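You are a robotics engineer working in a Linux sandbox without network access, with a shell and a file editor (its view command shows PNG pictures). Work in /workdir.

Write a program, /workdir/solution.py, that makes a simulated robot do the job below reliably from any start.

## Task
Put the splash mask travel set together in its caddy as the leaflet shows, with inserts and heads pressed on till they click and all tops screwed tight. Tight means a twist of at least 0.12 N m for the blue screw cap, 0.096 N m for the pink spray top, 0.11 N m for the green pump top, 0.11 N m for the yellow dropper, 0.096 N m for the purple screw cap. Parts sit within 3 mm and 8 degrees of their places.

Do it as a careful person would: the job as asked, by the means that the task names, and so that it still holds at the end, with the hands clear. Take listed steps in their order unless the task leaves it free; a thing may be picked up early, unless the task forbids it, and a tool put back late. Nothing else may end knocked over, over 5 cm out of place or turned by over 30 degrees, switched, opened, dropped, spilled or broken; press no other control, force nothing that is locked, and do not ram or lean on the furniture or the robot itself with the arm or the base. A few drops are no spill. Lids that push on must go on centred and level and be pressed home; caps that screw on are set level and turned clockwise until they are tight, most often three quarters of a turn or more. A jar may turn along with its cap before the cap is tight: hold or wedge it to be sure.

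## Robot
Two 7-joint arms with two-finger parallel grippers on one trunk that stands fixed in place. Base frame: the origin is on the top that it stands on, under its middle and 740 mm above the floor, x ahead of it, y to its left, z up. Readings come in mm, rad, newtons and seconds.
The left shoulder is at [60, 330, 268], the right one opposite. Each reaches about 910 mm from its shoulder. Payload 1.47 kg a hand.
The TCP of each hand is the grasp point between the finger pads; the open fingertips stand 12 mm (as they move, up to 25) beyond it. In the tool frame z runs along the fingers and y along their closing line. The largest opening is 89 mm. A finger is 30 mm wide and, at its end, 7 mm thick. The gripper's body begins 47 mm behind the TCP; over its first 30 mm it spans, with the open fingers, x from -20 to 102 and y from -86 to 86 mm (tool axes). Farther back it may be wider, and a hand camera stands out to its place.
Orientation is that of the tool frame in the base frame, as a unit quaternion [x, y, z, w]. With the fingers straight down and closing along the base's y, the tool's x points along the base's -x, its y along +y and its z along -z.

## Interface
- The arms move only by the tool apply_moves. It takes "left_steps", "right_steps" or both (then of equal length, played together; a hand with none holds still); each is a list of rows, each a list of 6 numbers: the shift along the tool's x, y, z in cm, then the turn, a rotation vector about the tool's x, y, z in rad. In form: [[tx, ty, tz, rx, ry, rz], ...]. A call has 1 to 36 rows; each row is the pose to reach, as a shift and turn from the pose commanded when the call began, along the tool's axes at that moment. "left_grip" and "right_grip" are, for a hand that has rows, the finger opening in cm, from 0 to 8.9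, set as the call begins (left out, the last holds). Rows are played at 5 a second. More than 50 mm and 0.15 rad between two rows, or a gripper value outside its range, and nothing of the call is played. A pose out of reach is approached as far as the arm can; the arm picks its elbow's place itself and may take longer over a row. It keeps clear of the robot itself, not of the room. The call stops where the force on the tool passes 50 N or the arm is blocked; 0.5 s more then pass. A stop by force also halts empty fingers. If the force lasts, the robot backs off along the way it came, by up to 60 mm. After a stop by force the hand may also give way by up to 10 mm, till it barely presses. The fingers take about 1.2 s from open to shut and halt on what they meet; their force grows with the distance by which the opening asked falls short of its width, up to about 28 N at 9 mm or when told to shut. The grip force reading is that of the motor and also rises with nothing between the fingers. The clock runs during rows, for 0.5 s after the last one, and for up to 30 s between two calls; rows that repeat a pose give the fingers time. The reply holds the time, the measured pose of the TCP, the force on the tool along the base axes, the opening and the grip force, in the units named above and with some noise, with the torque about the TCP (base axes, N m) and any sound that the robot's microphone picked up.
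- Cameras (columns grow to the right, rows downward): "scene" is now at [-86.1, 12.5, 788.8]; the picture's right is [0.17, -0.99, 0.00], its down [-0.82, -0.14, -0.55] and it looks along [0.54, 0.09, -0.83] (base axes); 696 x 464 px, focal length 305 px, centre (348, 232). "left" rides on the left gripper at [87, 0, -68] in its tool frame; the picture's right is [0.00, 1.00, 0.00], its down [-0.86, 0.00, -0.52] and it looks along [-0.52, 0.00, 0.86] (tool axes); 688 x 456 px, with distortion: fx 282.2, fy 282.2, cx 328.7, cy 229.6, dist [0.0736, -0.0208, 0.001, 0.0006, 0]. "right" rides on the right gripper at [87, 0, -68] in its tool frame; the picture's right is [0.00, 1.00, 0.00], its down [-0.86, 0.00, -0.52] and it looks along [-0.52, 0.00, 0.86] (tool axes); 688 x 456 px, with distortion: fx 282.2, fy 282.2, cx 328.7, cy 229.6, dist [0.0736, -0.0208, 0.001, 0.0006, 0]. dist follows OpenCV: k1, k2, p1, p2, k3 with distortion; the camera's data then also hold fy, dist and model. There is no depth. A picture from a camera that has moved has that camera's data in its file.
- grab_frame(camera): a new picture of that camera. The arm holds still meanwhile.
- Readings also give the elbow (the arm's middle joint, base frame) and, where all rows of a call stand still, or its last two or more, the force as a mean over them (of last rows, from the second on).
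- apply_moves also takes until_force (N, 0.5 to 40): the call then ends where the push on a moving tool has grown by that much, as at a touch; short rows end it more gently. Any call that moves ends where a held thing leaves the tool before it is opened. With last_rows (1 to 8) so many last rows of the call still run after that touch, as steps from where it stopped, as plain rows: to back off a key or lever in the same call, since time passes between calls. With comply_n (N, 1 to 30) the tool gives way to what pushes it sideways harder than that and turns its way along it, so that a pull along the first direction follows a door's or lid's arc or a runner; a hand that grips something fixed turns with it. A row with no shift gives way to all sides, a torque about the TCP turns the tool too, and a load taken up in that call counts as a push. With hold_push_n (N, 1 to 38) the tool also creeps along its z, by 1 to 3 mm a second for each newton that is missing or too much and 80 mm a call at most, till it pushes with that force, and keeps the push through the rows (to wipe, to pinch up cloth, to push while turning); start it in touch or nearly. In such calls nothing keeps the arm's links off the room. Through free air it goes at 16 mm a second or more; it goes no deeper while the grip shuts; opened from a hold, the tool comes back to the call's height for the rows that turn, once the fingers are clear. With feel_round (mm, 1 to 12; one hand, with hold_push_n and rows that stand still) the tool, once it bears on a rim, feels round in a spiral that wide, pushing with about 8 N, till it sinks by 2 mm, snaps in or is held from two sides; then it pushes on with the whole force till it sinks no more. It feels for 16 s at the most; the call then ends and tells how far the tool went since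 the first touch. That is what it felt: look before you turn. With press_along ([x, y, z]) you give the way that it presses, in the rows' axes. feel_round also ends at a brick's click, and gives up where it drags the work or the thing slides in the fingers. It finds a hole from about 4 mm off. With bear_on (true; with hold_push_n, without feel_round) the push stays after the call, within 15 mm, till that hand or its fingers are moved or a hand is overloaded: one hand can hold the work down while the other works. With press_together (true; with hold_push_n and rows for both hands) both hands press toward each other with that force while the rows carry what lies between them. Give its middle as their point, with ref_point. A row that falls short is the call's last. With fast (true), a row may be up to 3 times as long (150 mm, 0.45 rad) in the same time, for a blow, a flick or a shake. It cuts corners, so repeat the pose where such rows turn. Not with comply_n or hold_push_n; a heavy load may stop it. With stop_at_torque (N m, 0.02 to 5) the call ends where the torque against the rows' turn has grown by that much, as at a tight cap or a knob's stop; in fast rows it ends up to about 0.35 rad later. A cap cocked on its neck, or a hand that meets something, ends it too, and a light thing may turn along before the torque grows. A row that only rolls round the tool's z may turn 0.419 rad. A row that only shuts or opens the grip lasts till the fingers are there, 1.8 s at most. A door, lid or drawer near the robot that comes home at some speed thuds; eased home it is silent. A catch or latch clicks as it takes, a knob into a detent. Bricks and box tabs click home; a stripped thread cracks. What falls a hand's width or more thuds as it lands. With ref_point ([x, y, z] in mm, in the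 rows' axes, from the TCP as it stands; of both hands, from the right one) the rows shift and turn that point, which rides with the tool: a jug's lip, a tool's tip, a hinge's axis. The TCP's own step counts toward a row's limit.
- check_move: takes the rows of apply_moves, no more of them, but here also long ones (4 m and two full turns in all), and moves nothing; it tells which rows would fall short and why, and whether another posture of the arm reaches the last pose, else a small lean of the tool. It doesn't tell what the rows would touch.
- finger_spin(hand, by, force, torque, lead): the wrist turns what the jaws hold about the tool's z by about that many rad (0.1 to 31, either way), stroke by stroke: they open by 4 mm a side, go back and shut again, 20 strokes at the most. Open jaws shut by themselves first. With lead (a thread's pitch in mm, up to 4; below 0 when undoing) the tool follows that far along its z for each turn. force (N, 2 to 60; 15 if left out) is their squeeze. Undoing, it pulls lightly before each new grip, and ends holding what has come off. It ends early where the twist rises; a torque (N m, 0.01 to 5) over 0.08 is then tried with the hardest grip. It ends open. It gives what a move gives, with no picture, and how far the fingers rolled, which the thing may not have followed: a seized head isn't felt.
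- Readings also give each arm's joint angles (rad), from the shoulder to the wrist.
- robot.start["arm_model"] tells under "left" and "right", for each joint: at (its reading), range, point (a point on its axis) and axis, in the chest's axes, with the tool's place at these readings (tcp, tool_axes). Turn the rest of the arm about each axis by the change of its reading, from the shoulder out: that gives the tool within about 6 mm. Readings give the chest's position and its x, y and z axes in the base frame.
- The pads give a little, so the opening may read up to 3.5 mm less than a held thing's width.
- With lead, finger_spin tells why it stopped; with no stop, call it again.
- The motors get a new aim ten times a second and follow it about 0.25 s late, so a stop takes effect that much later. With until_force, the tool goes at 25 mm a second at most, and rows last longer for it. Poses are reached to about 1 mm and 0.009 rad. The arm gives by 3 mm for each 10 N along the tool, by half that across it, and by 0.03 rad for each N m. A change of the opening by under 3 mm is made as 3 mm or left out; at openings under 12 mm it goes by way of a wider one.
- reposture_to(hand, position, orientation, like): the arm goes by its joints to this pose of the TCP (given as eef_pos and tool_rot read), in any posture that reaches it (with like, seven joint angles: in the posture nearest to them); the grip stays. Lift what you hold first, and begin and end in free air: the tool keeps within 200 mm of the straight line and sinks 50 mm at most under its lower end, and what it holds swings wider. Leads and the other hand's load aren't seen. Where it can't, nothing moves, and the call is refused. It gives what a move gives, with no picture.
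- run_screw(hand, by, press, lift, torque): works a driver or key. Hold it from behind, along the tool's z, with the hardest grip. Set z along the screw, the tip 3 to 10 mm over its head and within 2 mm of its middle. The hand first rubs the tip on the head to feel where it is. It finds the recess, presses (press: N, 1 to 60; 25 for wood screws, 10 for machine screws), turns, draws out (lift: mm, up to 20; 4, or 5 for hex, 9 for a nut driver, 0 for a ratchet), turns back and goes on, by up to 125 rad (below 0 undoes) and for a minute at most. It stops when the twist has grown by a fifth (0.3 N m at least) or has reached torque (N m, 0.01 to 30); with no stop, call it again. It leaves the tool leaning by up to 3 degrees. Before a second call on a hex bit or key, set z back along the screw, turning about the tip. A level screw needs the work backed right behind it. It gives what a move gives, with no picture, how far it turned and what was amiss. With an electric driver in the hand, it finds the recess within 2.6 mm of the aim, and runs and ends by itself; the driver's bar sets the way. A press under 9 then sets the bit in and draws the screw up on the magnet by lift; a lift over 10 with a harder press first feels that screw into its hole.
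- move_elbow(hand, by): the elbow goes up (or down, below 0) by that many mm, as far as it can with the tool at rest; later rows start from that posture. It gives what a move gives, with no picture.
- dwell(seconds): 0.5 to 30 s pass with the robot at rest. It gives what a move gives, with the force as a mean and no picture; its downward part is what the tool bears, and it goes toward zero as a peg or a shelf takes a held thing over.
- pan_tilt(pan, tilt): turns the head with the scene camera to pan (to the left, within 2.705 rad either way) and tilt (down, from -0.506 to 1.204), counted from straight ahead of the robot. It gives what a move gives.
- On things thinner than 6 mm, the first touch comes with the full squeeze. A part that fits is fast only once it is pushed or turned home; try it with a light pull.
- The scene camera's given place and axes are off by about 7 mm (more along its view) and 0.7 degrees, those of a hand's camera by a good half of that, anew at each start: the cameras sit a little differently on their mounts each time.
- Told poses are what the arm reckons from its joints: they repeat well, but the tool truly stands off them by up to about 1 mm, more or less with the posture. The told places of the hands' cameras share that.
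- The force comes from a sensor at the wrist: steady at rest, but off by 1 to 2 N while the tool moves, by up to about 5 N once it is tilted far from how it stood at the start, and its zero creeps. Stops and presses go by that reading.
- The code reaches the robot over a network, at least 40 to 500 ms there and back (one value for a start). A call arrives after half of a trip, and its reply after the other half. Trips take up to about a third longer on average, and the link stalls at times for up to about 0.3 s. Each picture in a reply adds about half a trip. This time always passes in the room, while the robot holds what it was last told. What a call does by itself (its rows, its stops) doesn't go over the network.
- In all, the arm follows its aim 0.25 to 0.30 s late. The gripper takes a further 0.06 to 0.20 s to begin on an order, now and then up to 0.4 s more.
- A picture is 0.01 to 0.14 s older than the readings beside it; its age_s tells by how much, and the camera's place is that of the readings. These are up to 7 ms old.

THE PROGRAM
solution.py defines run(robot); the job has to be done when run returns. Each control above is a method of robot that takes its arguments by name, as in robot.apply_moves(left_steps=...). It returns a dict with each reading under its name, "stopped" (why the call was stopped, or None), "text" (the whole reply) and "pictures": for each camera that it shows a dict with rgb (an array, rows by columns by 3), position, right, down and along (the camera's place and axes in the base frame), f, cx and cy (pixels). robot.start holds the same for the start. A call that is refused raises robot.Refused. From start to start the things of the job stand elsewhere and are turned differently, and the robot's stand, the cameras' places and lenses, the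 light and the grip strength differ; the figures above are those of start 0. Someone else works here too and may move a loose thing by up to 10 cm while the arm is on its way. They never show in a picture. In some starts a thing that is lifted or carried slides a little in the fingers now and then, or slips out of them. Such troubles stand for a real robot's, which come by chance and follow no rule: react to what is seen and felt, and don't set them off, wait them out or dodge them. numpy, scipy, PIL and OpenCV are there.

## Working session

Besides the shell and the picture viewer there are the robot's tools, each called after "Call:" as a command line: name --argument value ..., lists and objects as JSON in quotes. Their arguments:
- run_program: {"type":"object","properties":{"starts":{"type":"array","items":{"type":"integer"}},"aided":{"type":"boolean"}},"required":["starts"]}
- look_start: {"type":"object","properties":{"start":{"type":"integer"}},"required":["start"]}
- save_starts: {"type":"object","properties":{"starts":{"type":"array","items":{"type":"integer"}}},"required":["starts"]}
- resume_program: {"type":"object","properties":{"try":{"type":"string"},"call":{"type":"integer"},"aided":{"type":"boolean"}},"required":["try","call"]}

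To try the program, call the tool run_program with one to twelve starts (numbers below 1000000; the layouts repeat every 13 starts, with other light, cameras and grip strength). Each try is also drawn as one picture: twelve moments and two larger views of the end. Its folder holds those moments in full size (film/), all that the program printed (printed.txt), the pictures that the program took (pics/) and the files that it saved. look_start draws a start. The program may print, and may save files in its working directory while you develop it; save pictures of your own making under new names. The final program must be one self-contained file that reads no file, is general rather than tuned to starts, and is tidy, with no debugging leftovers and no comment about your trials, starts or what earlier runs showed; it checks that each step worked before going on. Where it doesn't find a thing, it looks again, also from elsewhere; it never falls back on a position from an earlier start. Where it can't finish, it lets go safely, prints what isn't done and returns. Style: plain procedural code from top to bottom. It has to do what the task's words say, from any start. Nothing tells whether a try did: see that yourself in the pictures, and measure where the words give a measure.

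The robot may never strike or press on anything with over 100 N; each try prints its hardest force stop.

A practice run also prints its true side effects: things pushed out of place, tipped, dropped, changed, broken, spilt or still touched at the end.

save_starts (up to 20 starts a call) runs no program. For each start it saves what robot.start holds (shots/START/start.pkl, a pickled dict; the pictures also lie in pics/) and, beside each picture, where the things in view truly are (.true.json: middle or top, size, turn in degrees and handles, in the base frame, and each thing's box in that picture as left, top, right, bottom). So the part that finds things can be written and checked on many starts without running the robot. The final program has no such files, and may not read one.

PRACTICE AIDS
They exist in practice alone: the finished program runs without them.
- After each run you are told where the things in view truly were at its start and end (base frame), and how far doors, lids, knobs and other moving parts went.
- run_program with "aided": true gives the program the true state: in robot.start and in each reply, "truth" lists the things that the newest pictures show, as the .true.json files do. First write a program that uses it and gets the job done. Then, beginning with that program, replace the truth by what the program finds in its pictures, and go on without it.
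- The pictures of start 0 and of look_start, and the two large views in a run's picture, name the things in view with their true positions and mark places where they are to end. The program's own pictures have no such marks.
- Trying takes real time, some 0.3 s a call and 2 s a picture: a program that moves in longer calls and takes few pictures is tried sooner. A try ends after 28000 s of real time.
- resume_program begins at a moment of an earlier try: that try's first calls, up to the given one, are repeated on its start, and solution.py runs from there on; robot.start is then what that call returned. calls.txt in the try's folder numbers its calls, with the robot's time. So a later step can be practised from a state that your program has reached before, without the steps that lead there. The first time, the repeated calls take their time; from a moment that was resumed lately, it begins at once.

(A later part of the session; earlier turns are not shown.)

```bash
cd /workdir && cat build.sh && wc -l src/*.py && cat src/a_head.py src/b_vision.py
```

```text
#!/bin/bash
# usage: build.sh [extra files]  (dev build adds src/z_dev.py)
cd /workdir; : > solution.py
for f in src/a_head.py src/b_vision.py src/c_motion.py src/d_job.py "$@"; do [ -s solution.py ] && printf '\n\n' >> solution.py; cat $f >> solution.py; done
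python3 -m py_compile solution.py && wc -l solution.py
  113 src/a_head.py
  368 src/b_vision.py
  158 src/c_motion.py
  462 src/d_job.py
   83 src/z_dev.py
 1184 total
"""Assemble the splash mask travel set in its caddy, in the order of the leaflet.

Lengths are in mm, angles in degrees, forces in N, unless a name says otherwise.
"""
import cv2
import numpy as np
from scipy.optimize import least_squares
from scipy.spatial.transform import Rotation

# ---------------------------------------------------------------- the product

MAT_TOP, CADDY_TOP, RACK_TOP = 8.0, 40.0, 64.0
CADDY_HALF, CADDY_CORNER, POCKET_HALF = (62.0, 108.0), 11.0, 17.5
# Places in the caddy's own frame, from the leaflet's plan.
POCKETS = {'blue': (-31, -75), 'pink': (-31, -13), 'green': (-31, 49),
           'yellow': (31, -75), 'purple': (31, -13)}
FUNNEL_HOLE, SPATULA_SLOT = (31, 49), (0, 91)
# Middle hue, half of the range, width of its soft edge and least saturation, once the caddy looks white.
COLOURS = {'blue': (205, 25, 15, 0.25), 'purple': (275, 38, 15, 0.15), 'pink': (348, 19, 10, 0.16),
           'yellow': (50, 11.5, 5, 0.26), 'green': (125, 52, 15, 0.15), 'copper': (11, 13, 5, 0.15)}


def rounded_box(half_x, half_y, corner, step=3.0):
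    """Points round a rounded rectangle and their outward normals, as complex numbers."""
    points, normals = [], []
    for quarter, (a, b) in enumerate([(half_x, half_y), (half_y, half_x)] * 2):
        side = np.arange(corner - b, b - corner, step)
        arc = np.exp(1j * np.linspace(0, np.pi / 2, 8, endpoint=False))
        points.append(np.r_[a + 1j * side, a - corner + 1j * (b - corner) + corner * arc] * 1j ** quarter)
        normals.append(np.r_[np.ones(len(side)), arc] * 1j ** quarter)
    return np.concatenate(points), np.concatenate(normals)


def prism(half_x, half_y, corner, bottom, top, fillet=0.0):
    """Surface points of an upright convex piece whose edges are rounded off."""
    rim, normals = rounded_box(half_x, half_y, corner, step=15)
    rings = [(rim - normals * fillet * inset, z) for inset, rise in ((1, 0), (0.3, 0.3), (0, 1))
             for z in (bottom + fillet * rise, top - fillet * rise)]
    return np.vstack([np.c_[ring.real, ring.imag, np.full(len(ring), z)] for ring, z in rings])


def cylinder(diameter, bottom, top, fillet=0.0):
    return prism(diameter / 2, diameter / 2, diameter / 2, bottom, top, fillet)


def bottle(colour, height, neck):
    return dict(colour=colour, width=34, turns=4, rest=MAT_TOP, hang=0, grip=height - 36, hold=height - 40,
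                body=[prism(17, 17, 3, 0, height - 14, 3), cylinder(neck, height - 14, height, 0.6)],
                other=[], sunk=[], marks=[], how='stand', spot=POCKETS[colour], mouth=CADDY_TOP, seat=16)


def insert(colour, width, plug, neck_top, other=()):
    return dict(colour=colour, width=width, turns=0, rest=RACK_TOP, hang=8, grip=1.5, hold=-1.5,
                body=[cylinder(width, 0, 8, 0.8)], other=list(other), sunk=[cylinder(plug, -8, 0, 0.5)],
                marks=list(other), how='press', spot=POCKETS[colour], mouth=neck_top, seat=neck_top)


def tube_top(colour, width, height, grip, tube, hang, other, **goal):
    return dict(colour=colour, width=width, turns=0, rest=RACK_TOP, hang=hang, grip=grip, hold=-3,
                body=[cylinder(width, 0, height, 0.8)], other=other, sunk=[],
                marks=other + [cylinder(tube, -hang, 0)], how='screw', spot=POCKETS[colour], **goal)


def cap(colour, width, height, grip, **goal):
    return dict(colour=colour, width=width, turns=0, rest=MAT_TOP, hang=0, grip=grip, hold=grip - 2.5,
                body=[cylinder(width, 0, height, 0.8)], other=[], sunk=[],
                marks=[cylinder(width - 6.6, 0, 0.1)], spot=POCKETS[colour], **goal)


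# The pump head is gripped from its back to its nozzle's tip, so that it cannot roll between the fingers.
# Its origin is midway between the two, this far off its axis; the nozzle lies along its y.
HEAD_AXIS = np.array([0.0, -6.75, 0.0])
NOZZLE = cylinder(6, 7, 22.5)[:, [0, 2, 1]] + [0, 0, 13.5]

# The parts in the leaflet's order. A part's origin is the middle of the face that it rests on.
#   body, other  its pieces that have its colour, and the remaining ones, as they show when it is laid out
#   sunk, marks  pieces of its colour that the rack hides; pieces whose edges tell its two ends apart
#   turns        in how many ways it looks the same about its axis (0: it is round)
#   rest, seat   the origin's height as the part is laid out, and once it is fitted
#   hang, grip   how far it reaches below the origin; how far above it the fingertips take it
#   hold         up to what height a hand may hold it while the other hand takes it over
#   mouth        the height of what it goes into or over;  tight: the twist asked for, in N m
PARTS = {
    'green bottle': bottle('green', 86, 22),
    'pink bottle': bottle('pink', 86, 20),
    'blue bottle': bottle('blue', 92, 24),
    'purple bottle': bottle('purple', 66, 19),
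    'yellow bottle': bottle('yellow', 66, 21),
    'purple ball insert': insert('purple', 18, 12.4, 82, [cylinder(11.5, 8, 14, 3)]),
    'yellow wiper': insert('yellow', 20, 14.4, 82),
    'blue reducer': insert('blue', 23.2, 17.2, 108),
    'green pump top': tube_top('green', 30, 18, 3, 4, 48, [cylinder(15, 18, 25), cylinder(6, 25, 35)],
                               mouth=102, seat=89, tight=0.11),
    'pink spray top': tube_top('pink', 28, 18, 3, 3.2, 48, [cylinder(15, 18, 39)], mouth=102, seat=89, tight=0.096),
    'purple screw cap': cap('purple', 26.7, 33, 14, how='screw', mouth=96, seat=69, tight=0.096),
    'yellow dropper': tube_top('yellow', 28.8, 27, 10, 5.5, 36, [cylinder(14.5, 27, 54, 5)],
                               mouth=90, seat=69, tight=0.11),
    'blue screw cap': cap('blue', 32, 27, 11, how='screw', mouth=116, seat=95, tight=0.12),
    'white pump head': dict(colour='white', width=31.5, turns=1, rest=MAT_TOP, hang=0, grip=8, hold=5.5,
                            body=[cylinder(18, 0, 18, 0.4) + HEAD_AXIS, NOZZLE + HEAD_AXIS], other=[], sunk=[],
                            marks=[cylinder(6.5, 0, 0.1) + HEAD_AXIS], how='press', heading=-90,
                            spot=(POCKETS['green'][0] - HEAD_AXIS[1], POCKETS['green'][1]), mouth=124, seat=114),
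    'pink hood': cap('pink', 22.8, 26, 10, how='press', mouth=128, seat=107),
    'spatula': dict(colour='copper', width=4, turns=2, rest=44, hang=0, grip=60, hold=50,
                    body=[prism(6, 1.7, 1.2, 55, 80, 1.2)], other=[], sunk=[prism(6, 1.7, 1.2, 0, 55)], marks=[],
                    how='stand', spot=SPATULA_SLOT, mouth=CADDY_TOP, seat=20),
    'funnel': dict(colour='steel', width=38, turns=0, rest=44, hang=0, grip=39, hold=21,
                   body=[cylinder(37, 49.9, 50)], other=[], marks=[],
                   sunk=[np.vstack([cylinder(38, 40, 50), cylinder(8, 24, 25)]), cylinder(8, 0, 24)],
                   how='stand', spot=FUNNEL_HOLE, mouth=CADDY_TOP, seat=20),
}
# The spatula leans, so its slot in the rack tells where to take it.
RACK_SLOT = dict(colour='dark', turns=2, body=[prism(7.75, 3.75, 0.5, 19.9, 20)], other=[])
# ---------------------------------------------------------------- pictures

# Per hand: the camera's shift and turn on its mount, the tool's lean, and the colour of white.
MOUNT = {'left': np.zeros(8), 'right': np.zeros(8)}
WHITE = {'left': np.ones(3), 'right': np.ones(3)}


def turn(vector):
    return Rotation.from_rotvec(vector, degrees=True)


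def fingertip(opening):
    """How far the fingertips stand beyond the TCP."""
    return np.sqrt(55.0 ** 2 - (opening / 2 - 9) ** 2) - 29.9


def make_view(picture, hand, tcp, tool, opening):
    return dict(hand=hand, rgb=picture['rgb'].astype(np.float32), tcp=tcp, tool=tool, opening=opening,
                eye=np.array(picture['position'], float), maps={}, known=[],
                axes=np.array([picture['right'], picture['down'], picture['along']], float),
                focal=np.array([picture['f'], picture['fy']]), dist=picture['dist'],
                centre=np.array([picture['cx'], picture['cy']]))


def project(view, points):
    """Pixel places of points given in the base frame."""
    mount = MOUNT[view['hand']]
    points = view['tcp'] + (points - view['tcp']) @ turn([mount[6], mount[7], 0]).as_matrix()
    seen = ((points - view['eye']) @ view['axes'].T - mount[:3]) @ turn(mount[3:6]).as_matrix()
    depth = np.maximum(seen[..., 2], 1.0)
    x, y = seen[..., 0] / depth, seen[..., 1] / depth
    k1, k2, p1, p2, k3 = view['dist']
    r2 = np.minimum(x * x + y * y, 3.0)
    gain = 1 + r2 * (k1 + r2 * (k2 + r2 * k3))
    bent = np.stack([x * gain + 2 * p1 * x * y + p2 * (r2 + 2 * x * x),
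                     y * gain + 2 * p2 * x * y + p1 * (r2 + 2 * y * y)], -1)
    return bent * view['focal'] + view['centre']


def sample(image, pixels):
    """Values of an image at a 2-D array of pixel places; NaN outside it."""
    pixels = np.clip(pixels, -9, 9999).astype(np.float32)
    return cv2.remap(image, pixels[..., 0], pixels[..., 1], cv2.INTER_LINEAR,
                     borderMode=cv2.BORDER_CONSTANT, borderValue=(np.nan,) * 3)


def masked(view):
    """The pixels that show the gripper's own fingers, or things known not to be the one sought."""
    mask = np.zeros(view['rgb'].shape[:2], np.uint8)
    for piece in view['known']:
        cv2.fillConvexPoly(mask, cv2.convexHull(project(view, piece).astype(np.int32)), 1)
    mask = cv2.dilate(mask, np.ones((5, 5)))
    gap, tip = view['opening'] / 2, fingertip(view['opening'])
    for side in (-1, 1):
        pad = [(gap - 0.5, tip + 1), (gap + 11, tip + 1), (gap - 0.5, tip - 70), (gap + 24, tip - 45)]
        linkage = [(gap + 8, tip - 42), (gap + 26, tip - 42), (gap, -50), (80, -50)]
        for piece in (pad, linkage):
            corners = [(x, side * y, z) for x in (-16, 16) for y, z in piece]
            pixels = project(view, view['tcp'] + view['tool'].apply(corners))
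            cv2.fillConvexPoly(mask, cv2.convexHull(pixels.astype(np.int32)), 1)
    return mask > 0


def likeness(view, colour):
    """Per pixel, from 0 to 1, how much it looks like that colour; NaN where it is masked."""
    if colour not in view['maps']:
        rgb = cv2.GaussianBlur(view['rgb'], (0, 0), 0.6) / WHITE[view['hand']].astype(np.float32)
        hue, saturation, value = cv2.split(cv2.cvtColor(rgb, cv2.COLOR_RGB2HSV))
        if colour in COLOURS:
            middle, half, soft, least = COLOURS[colour]
            hue += 25 * (saturation - 0.42)  # widens the gap between yellow and the rack's wood
            image = np.clip(0.5 + (half - np.abs((hue - middle + 180) % 360 - 180)) / soft, 0, 1)
            image *= np.clip(0.5 + (saturation - least) / 0.12, 0, 1) * np.clip(value / 15 - 1, 0, 1)
        else:
            image = value / np.percentile(value, 98)
            if colour == 'white':
                image = np.clip(2 * image - 0.8, 0, 1) * np.clip(2.5 - saturation / 0.1, 0, 1)
            elif colour == 'dark':
                image = np.clip(3 * (1 - value / (cv2.blur(value, (61, 61)) + 1)), 0, 1)
        image[masked(view)] = np.nan
        view['maps'][colour] = image.astype(np.float32)
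    return view['maps'][colour]


def find_edges(view, pixels, normals, reach, colour):
    """Along each normal, how far off the colour changes most from the inner to the outer one, and how much."""
    steps = np.arange(-reach - 1.5, reach + 1.6, 0.5)
    along = pixels[:, None] + normals[:, None] * steps[:, None]
    across = normals[:, None, ::-1] * [1, -1]
    profile = sum(sample(view['rgb'], along + across * side) for side in (-1, 0, 1)) / 3
    change = np.nan_to_num(profile[:, :-2] - profile[:, 2:])
    overall = np.ones((1, 1, 3)) if colour == 'white' else change.sum(1, keepdims=True)
    overall /= np.linalg.norm(overall, axis=2, keepdims=True) + 1e-9
    fall = np.linalg.norm(change, axis=2) if colour == 'steel' else (change * overall).sum(2)
    near = fall[:, 2:-2].argmax(1)[:, None] + np.arange(5)
    weights = np.maximum(np.take_along_axis(fall, near, 1), 0) ** 2 + 1e-9
    clear = np.isfinite(sample(likeness(view, 'steel'), along)).all(1)
    return (weights * steps[1:-1][near]).sum(1) / weights.sum(1), np.where(clear, fall.max(1), np.nan)


def steep(view, points):
    """Whether the camera looks down on those points steeply enough to tell much about them."""
    ray = view['eye'] - points
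    return np.hypot(ray[..., 0], ray[..., 1]) < 1.3 * ray[..., 2]


def floor_grid(xs, ys, z):
    return np.stack([*np.meshgrid(xs, ys, indexing='ij'), np.full((len(xs), len(ys)), z)], -1)


# ---------------------------------------------------------------- finding the caddy

TABLE_X, TABLE_Y = (200.0, 720.0), (-560.0, 560.0)
LEAFLET_FOOT = 270.0  # the leaflet leans back from this x toward the robot


def on_caddy(caddy, places, z):
    """Base-frame points of places (complex numbers) on a caddy at (x, y, yaw)."""
    flat = caddy[0] + 1j * caddy[1] + np.asarray(places) * np.exp(1j * np.radians(caddy[2]))
    return np.stack([flat.real, flat.imag, np.full(flat.shape, z)], -1)


def find_caddy(views):
    """Match the caddy's top, with its pockets, to the views laid flat. Gives (x, y, yaw) and a score."""
    xs, ys = np.arange(*TABLE_X, 3.0), np.arange(*TABLE_Y, 3.0)
    layers = np.array([sample(likeness(view, 'steel'), project(view, floor_grid(xs, ys, CADDY_TOP)))
                       for view in views])
    flat = (np.nansum(layers, 0) + 0.05) / (np.isfinite(layers).sum(0) + 0.1)
    span = np.arange(-45, 46) * 3.0
    best = (None, -1.0)
    for yaw in range(0, 360, 3):
        place = (span[:, None] + 1j * span) * np.exp(-1j * np.radians(yaw))
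        beyond = np.maximum(np.abs(place.real) - CADDY_HALF[0], np.abs(place.imag) - CADDY_HALF[1])
        top = beyond < 0
        for x, y in POCKETS.values():
            top &= np.maximum(np.abs(place.real - x), np.abs(place.imag - y)) > POCKET_HALF + 1
        scores = cv2.matchTemplate(flat.astype(np.float32), top.astype(np.float32), cv2.TM_CCOEFF_NORMED,
                                   mask=(beyond < 12).astype(np.float32))
        scores = np.nan_to_num(scores, nan=0, posinf=0, neginf=0)
        i, j = np.unravel_index(scores.argmax(), scores.shape)
        if scores[i, j] > best[1]:
            best = (np.array([xs[i + 45], ys[j + 45], yaw]), scores[i, j])
    return best


def fit_caddy(views, caddy, calibrate):
    """Fit the caddy's outline to one hand's views; with calibrate, also that hand's camera mount.

    Gives the caddy's (x, y, yaw) and the share of the edge points in view that fit.
    """
    hand = views[0]['hand']
    rim, outward = rounded_box(*CADDY_HALF, CADDY_CORNER)
    spread = np.r_[50, 50, 2, 0.3, [10, 10, 10, 2, 2, 2, 1, 1] if calibrate else []]
    first = np.r_[caddy, 0.0, MOUNT[hand] if calibrate else []]

    def outline(state, grow=0.0):
        if calibrate:
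            MOUNT[hand] = state[4:]
        return on_caddy(state, rim + outward * (state[3] + grow), CADDY_TOP)

    def misfit(state):
        points = outline(state)
        return np.concatenate([((project(view, points[use]) - found) * normals).sum(1)
                               for view, use, found, normals in edges] + [(state - first) / spread])

    state = first
    for reach in (18, 10, 5, 3, 2) if calibrate else (4, 2):
        points, edges, in_view = outline(state), [], 0
        for view in views:
            pixels = project(view, points)
            normals = (np.roll(pixels, -1, 0) - np.roll(pixels, 1, 0))[:, ::-1] * [1, -1]
            normals *= np.sign(((project(view, outline(state, 1.0)) - pixels) * normals).sum(1))[:, None]
            normals /= np.linalg.norm(normals, axis=1)[:, None] + 1e-9
            offsets, fall = find_edges(view, pixels, normals, reach, 'white')
            wall_hidden = ((view['eye'] - points) * (outline(state, 1.0) - points)).sum(1) < 0
            use = wall_hidden & (fall > 10)
            in_view += (wall_hidden & np.isfinite(fall)).sum()
            edges.append((view, use, (pixels + normals * offsets[:, None])[use], normals[use]))
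        state = least_squares(misfit, state, loss='cauchy', f_scale=reach / 8).x
    return state[:3], (np.abs(misfit(state)[:-len(state)]) < 0.6).sum() / max(in_view, 60)


def measure_white(views, caddy):
    """Take the camera's colour cast from the caddy's white top."""
    places = on_caddy(caddy, np.arange(-48, 49, 6)[:, None] + 1j * np.array([-44, 18, 78]), CADDY_TOP)
    white = np.nanmedian(np.concatenate([sample(view['rgb'], project(view, places)) for view in views]), (0, 1))
    WHITE[views[0]['hand']] = white / white.mean()


# ---------------------------------------------------------------- finding the parts

def silhouette(view, part, place, attitude):
    """Points on the visible outline of a part's coloured pieces, and their outward pixel normals."""
    hulls = []
    for piece in part['body'] + part['other']:
        corners = place + attitude.apply(piece)
        pixels = project(view, corners)
        order = cv2.convexHull(pixels.astype(np.float32), returnPoints=False)[:, 0]
        order = np.r_[order, order[0]]
        sides = np.diff(pixels[order], axis=0)
        lengths = np.linalg.norm(sides, axis=1) + 1e-9
        hulls.append((corners[order], pixels[order[:-1]], sides[:, ::-1] * [1, -1] / lengths[:, None], lengths))
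    points, normals = [], []
    for index, (corners, _, outward, lengths) in enumerate(hulls[:len(part['body'])]):
        ends = np.r_[0, np.cumsum(lengths)]
        marks = np.linspace(0, ends[-1], int(np.clip(ends[-1] / 2.5, 24, 90)), endpoint=False)
        spots = np.stack([np.interp(marks, ends, column) for column in corners.T], -1)
        pixels, free = project(view, spots), np.ones(len(marks), bool)
        for other, (_, starts, other_outward, _) in enumerate(hulls):
            if other != index:
                free &= ((pixels[:, None] - starts) * other_outward).sum(2).max(1) > 1.5
        points.append(spots[free])
        normals.append(outward[np.searchsorted(ends, marks, 'right') - 1][free])
    return np.concatenate(points), np.concatenate(normals)


def match(views, part, place, attitude, shifts=np.zeros((1, 3)), leeway=1.5):
    """How well the part's outline suits the views at each shift from that place: from 0 to 1."""
    total, count = np.zeros(len(shifts)), np.zeros(len(shifts))
    for view in views:
        points, normals = silhouette(view, part, place, attitude)
        if len(points) and (steep(view, place) or len(views) == 1):
            image, pixels = likeness(view, part['colour']), project(view, points + shifts[:, None])
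            if part['colour'] == 'steel':
                across, along = (np.abs(sample(image, pixels - way) - sample(image, pixels + way))
                                 for way in (normals, normals[:, ::-1] * [1, -1]))
                contrast = (across - along) / (across + along + 0.03)
            else:
                contrast = sample(image, pixels - leeway * normals) - sample(image, pixels + leeway * normals)
            total += np.nansum(contrast, 1) / len(points)
            count += np.isfinite(contrast).mean(1)
    return total / np.maximum(count, 0.6 * min(len(views), 2))


def best_match(views, part, place, attitudes, span):
    """The best score, place and attitude within span of a place."""
    steps = np.arange(-span, span + 0.1, 1.5)
    shifts = floor_grid(steps, steps, 0.0).reshape(-1, 3)
    scores = np.array([match(views, part, place, attitude, shifts) for attitude in attitudes])
    which, where = np.unravel_index(scores.argmax(), scores.shape)
    return scores[which, where], place + shifts[where], attitudes[which]


def refine(views, part, place, attitude, spread, axes=Rotation.identity()):
    """Fit the part's outline to the edges in the views.

    spread tells how far it may be expected to shift along and turn about the given axes.
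    """
    def posed(state):
        return place + axes.apply(state[:3]), turn(axes.apply(state[3:6])) * attitude

    def misfit(free):
        at, turned = posed(free * spread)
        return np.concatenate([((project(view, at + turned.apply(spots)) - found) * normals).sum(1) + free[6]
                               for view, spots, found, normals in edges] + [free])

    spread, free = np.r_[spread, 1.0], np.zeros(7)
    for reach in (4, 2, 1.5):
        (at, turned), edges = posed(free * spread), []
        for view in views:
            points, normals = silhouette(view, part, at, turned)
            if len(points):
                pixels, steel = project(view, points), part['colour'] == 'steel'
                offsets, fall = find_edges(view, pixels, normals, reach, part['colour'])
                found = pixels + normals * offsets[:, None]
                inner, outer = sample(likeness(view, part['colour']), np.array([found - 2 * normals, found + 2 * normals]))
                use = (fall > 4) & (steel | (inner - outer > 0.25))
                edges.append((view, turned.inv().apply(points - at)[use], found[use], normals[use]))
        free = least_squares(misfit, free, loss='cauchy', f_scale=reach / 4).x
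    return posed(free * spread)


def upright_attitudes(part):
    return [turn([0, 0, yaw]) for yaw in (range(0, 360 // part['turns'], 15) if part['turns'] else [0])]


def ring_evidence(flat, radius):
    """Per cell of a flat picture, how well its edges follow a circle round that cell."""
    slope_x, slope_y = np.gradient(cv2.GaussianBlur(flat, (0, 0), 0.7))
    slope = np.nan_to_num(slope_x + 1j * slope_y)
    heading = slope ** 2 / (np.abs(slope) ** 2 + 0.02 ** 2)
    span = np.arange(-int(radius) - 3, int(radius) + 4)
    offset = span[:, None] + 1j * span
    ring = np.exp(-(np.abs(offset) - radius) ** 2) * np.exp(2j * np.angle(offset))
    evidence = cv2.filter2D(heading.real, -1, ring.real) + cv2.filter2D(heading.imag, -1, ring.imag)
    return np.where(np.isfinite(flat), evidence / np.abs(ring).sum(), np.nan)


def candidates(views, part, heights):
    """Places over the table where the views agree on the part's colour (or, for steel, its rim), the best first."""
    step, grids, maps = 1.5, [], []
    for z in heights:
        grid = floor_grid(np.arange(LEAFLET_FOOT, TABLE_X[1], step), np.arange(*TABLE_Y, step), z)
        layers = [np.where(steep(view, grid), sample(likeness(view, part['colour']), project(view, grid)), np.nan)
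                  for view in views]
        if part['colour'] == 'steel':
            layers = [ring_evidence(layer, part['width'] / 2 / step) for layer in layers]
        agreed = np.nansum(layers, 0) / np.maximum(np.isfinite(layers).sum(0), min(len(views), 2))
        if part['colour'] != 'steel':
            size = (np.ptp(part['body'][0][:, 1]) / 4 + 1) / step
            agreed = cv2.GaussianBlur(agreed, (0, 0), size) - cv2.GaussianBlur(agreed, (0, 0), 2.5 * size)
        grids.append(grid)
        maps.append(agreed)
    maps = np.array(maps)
    peaks = (maps == cv2.dilate(maps.max(0), np.ones((11, 11)))) & (maps > 0.03)
    return np.array(grids)[peaks][np.argsort(-maps[peaks])]


def search(views, part, caddy):
    """The best score, place and attitude of a part that stands as laid out, anywhere outside the caddy."""
    top = part['rest'] + part['body'][0][:, 2].max() - (0 if part['colour'] == 'steel' else 3)
    spots = [spot for spot in candidates(views, part, [top])
             if spot[0] > LEAFLET_FOOT + top / 3 and not over_caddy(caddy, spot)]
    found = [best_match(views, part, np.r_[spot[:2], part['rest']], upright_attitudes(part), 9) for spot in spots[:8]]
    return max(found, key=lambda result: result[0], default=(0.0, None, None))


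def over_caddy(caddy, point):
    inside = turn([0, 0, -caddy[2]]).apply([point[0] - caddy[0], point[1] - caddy[1], 0])
    return abs(inside[0]) < CADDY_HALF[0] and abs(inside[1]) < CADDY_HALF[1]


# ---------------------------------------------------------------- finding a part that has fallen

def cube(half, step):
    steps = np.arange(-half, half + 0.1, step)
    return np.stack(np.meshgrid(steps, steps, steps), -1).reshape(-1, 3)


def whole(part):
    """The part as it shows when nothing hides it."""
    return dict(part, body=part['body'] + part['sunk'])


def patch_middle(views, part, spot):
    """The middle of the space round a spot where the views agree on the part's colour."""
    reach = np.linalg.norm(np.ptp(np.vstack(part['body']), axis=0)) / 2 + 6
    offsets = cube(reach, reach / 12)
    offsets = offsets[np.linalg.norm(offsets, axis=1) < reach]
    for _ in range(0 if part['colour'] == 'steel' else 4):
        seen = np.array([sample(likeness(view, part['colour']), project(view, (spot + offsets)[None]))[0]
                         for view in views])
        weights = (np.nansum(seen, 0) / np.maximum(np.isfinite(seen).sum(0), len(views) - 1)) ** 6 + 1e-9
        spot = spot + np.average(offsets, 0, weights)
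    return spot


def fit_any_way(views, part, spot):
    """The best score, place and attitude of a part near a spot, whichever way it lies."""
    shape, marks = whole(part), dict(colour='steel', body=part['marks'], other=[])
    points = np.vstack(shape['body'])
    middle, spot = (points.min(0) + points.max(0)) / 2, patch_middle(views, shape, spot)
    shifts, found = cube(9, 3), []
    rolls = {1: range(0, 360, 45), 2: (0, 90)}.get(part['turns'], [0])
    for tilt in np.linspace(0, 180, 9):
        attitudes = [Rotation.from_euler('ZYZ', [heading, tilt, roll], degrees=True)
                     for heading in range(0, 360, 15) for roll in rolls]
        scores = np.array([match(views, shape, spot - attitude.apply(middle), attitude, shifts, 3.0)
                           for attitude in attitudes])
        which, where = np.unravel_index(scores.argmax(), scores.shape)
        for attitude in (attitudes[which], attitudes[which] * turn([0, 180, 0])):
            place = spot + shifts[where] - attitude.apply(middle)
            for _ in range(2):
                place, attitude = refine(views, shape, place, attitude, [5, 5, 5, 10, 10, 10])
            score = match(views, shape, place, attitude)[0]
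            hint = 0.5 * match(views, marks, place, attitude)[0] if part['marks'] else 0.0
            found.append((score + hint + 0.02 * attitude.apply([0, 0, 1])[2], score, place, attitude))
    return max(found, key=lambda result: result[0])[1:]
```

```bash
cd /workdir && cat src/c_motion.py src/z_dev.py
```

```text
# ---------------------------------------------------------------- moving the arms

SIDE, OTHER = {'left': 1, 'right': -1}, {'left': 'right', 'right': 'left'}
SHOULDER_X, SHOULDER_Y, CAMERA_AHEAD = 60.0, 330.0, 87.0
SHOULDER_TURN = 0.8  # rad; turned this far, the upper arm keeps off the leaflet and the wall behind the robot
X, Y, Z = np.eye(3)
STILL = [0.0] * 6
LINK = {}  # the robot, its latest readings and what it has heard
AIM = {}   # per hand: the pose last commanded, from which the rows of a move count


def call(control, **arguments):
    reply = getattr(LINK['robot'], control)(**arguments)
    if 'left_eef_pos' in reply:
        LINK['readings'] = reply
        LINK['clicked'] |= 'snap' in reply['text']
    return reply


def read(hand, what):
    return np.array(LINK['readings'][f'{hand}_{what}'], float)


def pose(hand):
    return read(hand, 'eef_pos'), Rotation.from_quat(read(hand, 'tool_rot'))


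def look(hand):
    picture = call('grab_frame', camera=hand)['pictures'][hand]
    return make_view(picture, hand, *pose(hand), float(read(hand, 'opening')))


def down(yaw):
    """Fingers straight down; at yaw 0 the camera is on the robot's side, at 180 on the far side."""
    return turn([0, 0, yaw]) * turn([0, 180, 0])


def yaw_of(attitude):
    x, y, _ = attitude.apply([1, 0, 0])
    return np.degrees(np.arctan2(y, x))


def wrap(angle, period=360):
    return (angle + period / 2) % period - period / 2


def bearing(hand, position):
    """The inward turn of the arm about its shoulder, in rad."""
    return np.arctan2(SHOULDER_Y - SIDE[hand] * position[1], position[0] - SHOULDER_X)


def wrist_angle(hand, position, tool):
    return wrap(bearing(hand, position) + SIDE[hand] * np.radians(yaw_of(tool)), 2 * np.pi)


def posture(hand, position, tool):
    """Joint angles that reach a pose with the shoulder turned clear."""
    model = LINK['robot'].start['arm_model'][hand]
    chain = list(zip(model['at'], np.array(model['point']), np.array(model['axis'])))
    shoulder = max(SHOULDER_TURN, bearing(hand, position) + 0.4)

    def misfit(angles):
        tcp, attitude = np.array(model['tcp']), Rotation.from_matrix(np.transpose(model['tool_axes']))
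        for angle, (at, point, axis) in zip(angles[::-1], chain[::-1]):
            joint = Rotation.from_rotvec(axis * (angle - at))
            tcp, attitude = point + joint.apply(tcp - point), joint * attitude
        return np.r_[tcp + LINK['readings']['chest position'] - position,
                     200 * (attitude * tool.inv()).as_rotvec(), 20 * (angles[0] - shoulder), angles[1]]

    guess = [shoulder, -0.3, bearing(hand, position) - shoulder, 2.2, 0.0, 1.2, wrist_angle(hand, position, tool)]
    low, high = np.transpose(model['range'])
    return least_squares(misfit, np.clip(guess, low + 0.2, high - 0.2), bounds=(low + 0.1, high - 0.1), max_nfev=30).x


def play(hand, rows, opening=None, **options):
    """Play rows on one hand and keep track of its commanded pose."""
    if opening is not None:
        options[f'{hand}_grip'] = min(opening, 89.0) / 10
    rows = np.array(rows, float)
    reply = call('apply_moves', **{f'{hand}_steps': rows.tolist()}, **options)
    position, tool = AIM[hand]
    position, tool = position + tool.apply(10 * rows[-1, :3]), tool * Rotation.from_rotvec(rows[-1, 3:])
    if reply['stopped'] or 'hold_push_n' in options:
        position -= tool.apply(Z) * ((position - pose(hand)[0]) @ tool.apply(Z))
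    AIM[hand] = pose(hand) if 'measured one' in (reply['stopped'] or '') else (position, tool)
    return reply


def set_opening(hand, opening):
    play(hand, [STILL], opening)


def move(hand, position, tool=None, step=40.0, **options):
    """Go to a pose on a straight line."""
    here, now = AIM[hand]
    shift = now.inv().apply(np.asarray(position, float) - here)
    twist = np.zeros(3) if tool is None else (now.inv() * tool).as_rotvec()
    count = int(np.clip(np.ceil(max(np.linalg.norm(shift) / step, np.linalg.norm(twist) / 0.13)), 1, 36))
    return play(hand, np.outer(np.arange(1, count + 1) / count, np.r_[shift / 10, twist]), **options)


def advance(hand, position):
    """Go along the fingers to a position, or until something is touched twice over. Gives the way that is left."""
    for _ in range(2):
        if not move(hand, position, step=5, until_force=8)['stopped']:
            break
    return (position - pose(hand)[0]) @ AIM[hand][1].apply(Z)


def back_off(hand, distance):
    position, tool = AIM[hand]
    move(hand, position - tool.apply(Z) * distance)


def above(position, tool, height):
    """The point at that height from which the fingers point at a position."""
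    return position + tool.apply(Z) * (height - position[2]) / tool.apply(Z)[2]


def rise(hand, height):
    here, _ = AIM[hand]
    if here[2] < height - 1:
        move(hand, [here[0], here[1], height])


def travel(hand, position, tool):
    """Go to a pose through free air."""
    position = np.array(position, float)
    rise(hand, min(position[2], 240.0))
    try:
        reply = call('reposture_to', hand=hand, position=position.tolist(), orientation=tool.as_quat().tolist(),
                     like=posture(hand, position, tool).tolist())
        AIM[hand] = pose(hand) if reply['stopped'] else (position, tool)
    except LINK['robot'].Refused:
        move(hand, position, tool)


def carry(hand, position, tool):
    """Take a held part across on a straight line at an easy pace, and only then turn the hand."""
    rise(hand, position[2])
    if not move(hand, position)['stopped']:
        if (tool * AIM[hand][1].inv()).magnitude() < 0.3:
            move(hand, position, tool)
        else:
            travel(hand, position, tool)


def park(hand):
    spot = np.array([400.0, SIDE[hand] * 400.0, 280.0])
    if np.linalg.norm(AIM[hand][0] - spot) > 10:
        travel(hand, spot, down(180))


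def unload(hand):
    """Take back the give of the arm, so that it does not spring forward once the fingers open."""
    push = -read(hand, 'force') @ AIM[hand][1].apply(Z)
    if push > 3:
        back_off(hand, 0.5 * push)
# ================================================================ development only
import time as _time, traceback as _tb, warnings as _w; _w.filterwarnings('ignore', message='Gimbal')
np.set_printoptions(precision=2, suppress=True, linewidth=200)
_L = open('log.txt', 'w'); _S = dict(n=0, T={}, held=None, off=None, hand=None, ev=[])
_NAMES = {'green bottle':'green travel bottle','pink bottle':'pink travel bottle','blue bottle':'blue travel bottle','purple bottle':'purple travel bottle','yellow bottle':'yellow travel bottle',
 'yellow wiper':'yellow dropper wiper','blue reducer':'blue flow reducer','pink hood':'pink spray hood','spatula':'cream spatula','funnel':'small funnel'}
def _log(*a): print(*a, file=_L, flush=True)
def _ev(*a): _log('EV', *a)
def _see(r):
    last = LINK['readings']
    for t in r.get('truth', []):
        n = t['name']; c = np.array(t['centre']); o = _S['T'].get(n)
        if n == _S['held']:
            h = _S['hand']; R = Rotation.from_quat(last[h+'_tool_rot']); off = R.inv().apply(c-np.array(last[h+'_eef_pos']))
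            if _S['off'] is None: _log('   held', n, off, 'tilt', t['tilt'], 'yaw', t['yaw'])
            if _S['off'] is not None and (np.linalg.norm((off-_S['off'][0])*[.6,.6,1]) > 3.2 or abs(t['tilt']-_S['off'][1]) > 5):
                _ev('SLID', _S['n'], last['time'], n, _S['off'], '->', off, 'tilt', t['tilt'], 'at', c, 'op', last[h+'_opening']); _S['off'] = None
            if _S['off'] is None: _S['off'] = (off, t['tilt'])
        elif o is not None and (np.linalg.norm(c-o['centre']) > 4.5 or abs(t['tilt']-o['tilt']) > 3):
            _ev('MOVED', _S['n'], last['time'], n, o['centre'], '->', c, 'yaw', t['yaw'], 'tilt', t['tilt'], 'L', last['left_eef_pos'], 'R', last['right_eef_pos'])
        _S['T'][n] = t
_call = call
def call(control, **a):
    try: r = _call(control, **a)
    except Exception as e: _ev('REFUSED', control, a, e); raise
    _S['n'] += 1
    if 'left_eef_pos' in r:
        h = a.get('hand') or ('left' if 'left_steps' in a else 'right')
        opt = {k: v for k, v in a.items() if k not in ('left_steps', 'right_steps', 'hand', 'like', 'orientation', 'position')}
        ex = [l[-75:] for l in r['text'].split('\n') if not l.startswith(('time','left_','right_','chest','head','truth')) and 'joints allow' not in l and 'stops so far' not in l]
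        R = Rotation.from_quat(r[h+'_tool_rot'])
        _log(_S['n'], r['time'], control[:4], h[0], r[h+'_eef_pos'], 'yaw%.1f' % (yaw_of(R)-180), 'F', r[h+'_force'], 'Tz', r[h+'_torque'][2], 'op', r[h+'_opening'], 'j1 %.2f' % r[h+'_joint angles'][0], 'ex %.0f' % r[h+'_elbow'][0], opt or '', ex or '')
        if control == 'reposture_to': _log('      J', h, r[h+'_joint angles'])
        if a.get(h+'_grip') == 0 and _S.get('cur'): _S.update(held=_NAMES.get(_S['cur'], _S['cur']), hand=h)
    else: _log(_S['n'], 'PIC', a)
    _see(r)
    if 'left_eef_pos' in r and (a.get(h+'_grip', 0) > 0 or 'left the tool' in r['text']): _S.update(held=None, off=None)
    return r
def _wrap(fn, show):
    f = globals()[fn]
    def g(*a, **k):
        t = _time.process_time(); r = f(*a, **k); _log('  >', fn, show(a, r), 'cpu%.1f' % (_time.process_time()-t)); return r
    globals()[fn] = g
def _tr(): 
    t = _S['T'].get(_NAMES.get(_S.get('cur'), _S.get('cur'))); return (t['centre'], t['yaw'], t['tilt']) if t else ''
_rv = lambda R: None if R is None else R.as_rotvec(degrees=True)
_wrap('find_caddy', lambda a, r: r)
_wrap('fit_caddy', lambda a, r: (r, MOUNT[a[0][0]['hand']]))
_wrap('search', lambda a, r: (a[1]['colour'], a[1]['width'], round(r[0], 2), r[1], _rv(r[2])))
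_wrap('locate', lambda a, r: (r, _mid(a[1], *WHERE[a[1]]), _rv(WHERE[a[1]][1]), 'true', _tr()))
_g = lambda g: g and (g[0], g[1].as_euler('ZYZ', degrees=True).round(), round(g[2], 1))
_wrap('choose_grip', lambda a, r: (_g(r), 'lean %.0f' % (180-tilt_of(grip_pose(a[1], r)[1])), 'room %.1f' % clearance(np.vstack([obstacles(a[1]), LEAFLET]), *grip_pose(a[1], r), r[2]+14)))
_wrap('choose_take', lambda a, r: _g(r))
_wrap('close_on', lambda a, r: _g(r))
_wrap('hand_over', lambda a, r: (r[0], by_the_top(r[1])))
_wrap('put_down', lambda a, r: '')
_wrap('look_again', lambda a, r: (r, WHERE.get(a[0]) and (WHERE[a[0]][0], round(tilt_of(WHERE[a[0]][1])))))
_wrap('candidates', lambda a, r: r[:4].tolist() if len(a[2]) > 1 else '')
def _mid(n, pl, at):
    P = surface(PARTS[n]); return pl + at.apply((P.min(0)+P.max(0))/2)
_wrap('fit_any_way', lambda a, r: (round(r[0], 2), _mid(_S['cur'], r[1], r[2]), 'tilt %.0f' % tilt_of(r[2]), 'axis', r[2].apply(Z), 'true', _tr()))
_wrap('lower', lambda a, r: r)
_wrap('advance', lambda a, r: round(r, 1))
_wrap('pick', lambda a, r: (a[1], r is not None))
_wrap('fit_part', lambda a, r: (a[1], r))
_pl = play
def play(hand, *a, **k):
    r = _pl(hand, *a, **k); e = pose(hand)[0]-AIM[hand][0]
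    if np.abs(e).max() > 0.9: _log('      off aim', e)
    return r
_bm = best_match
def best_match(views, *a):
    r = _bm(views, *a)
    if len(views) == 1: _log('  > match', round(r[0], 2), r[1], _rv(r[2]))
    return r
_dp = do_part
def do_part(name):
    _S['cur'] = name; _log('=====', name); return _dp(name)
_run = run
def run(robot):
    LINK['readings'] = robot.start; _see(robot.start)
    try: _run(robot)
    except Exception: _log(_tb.format_exc()); print(_tb.format_exc()[-600:])
```

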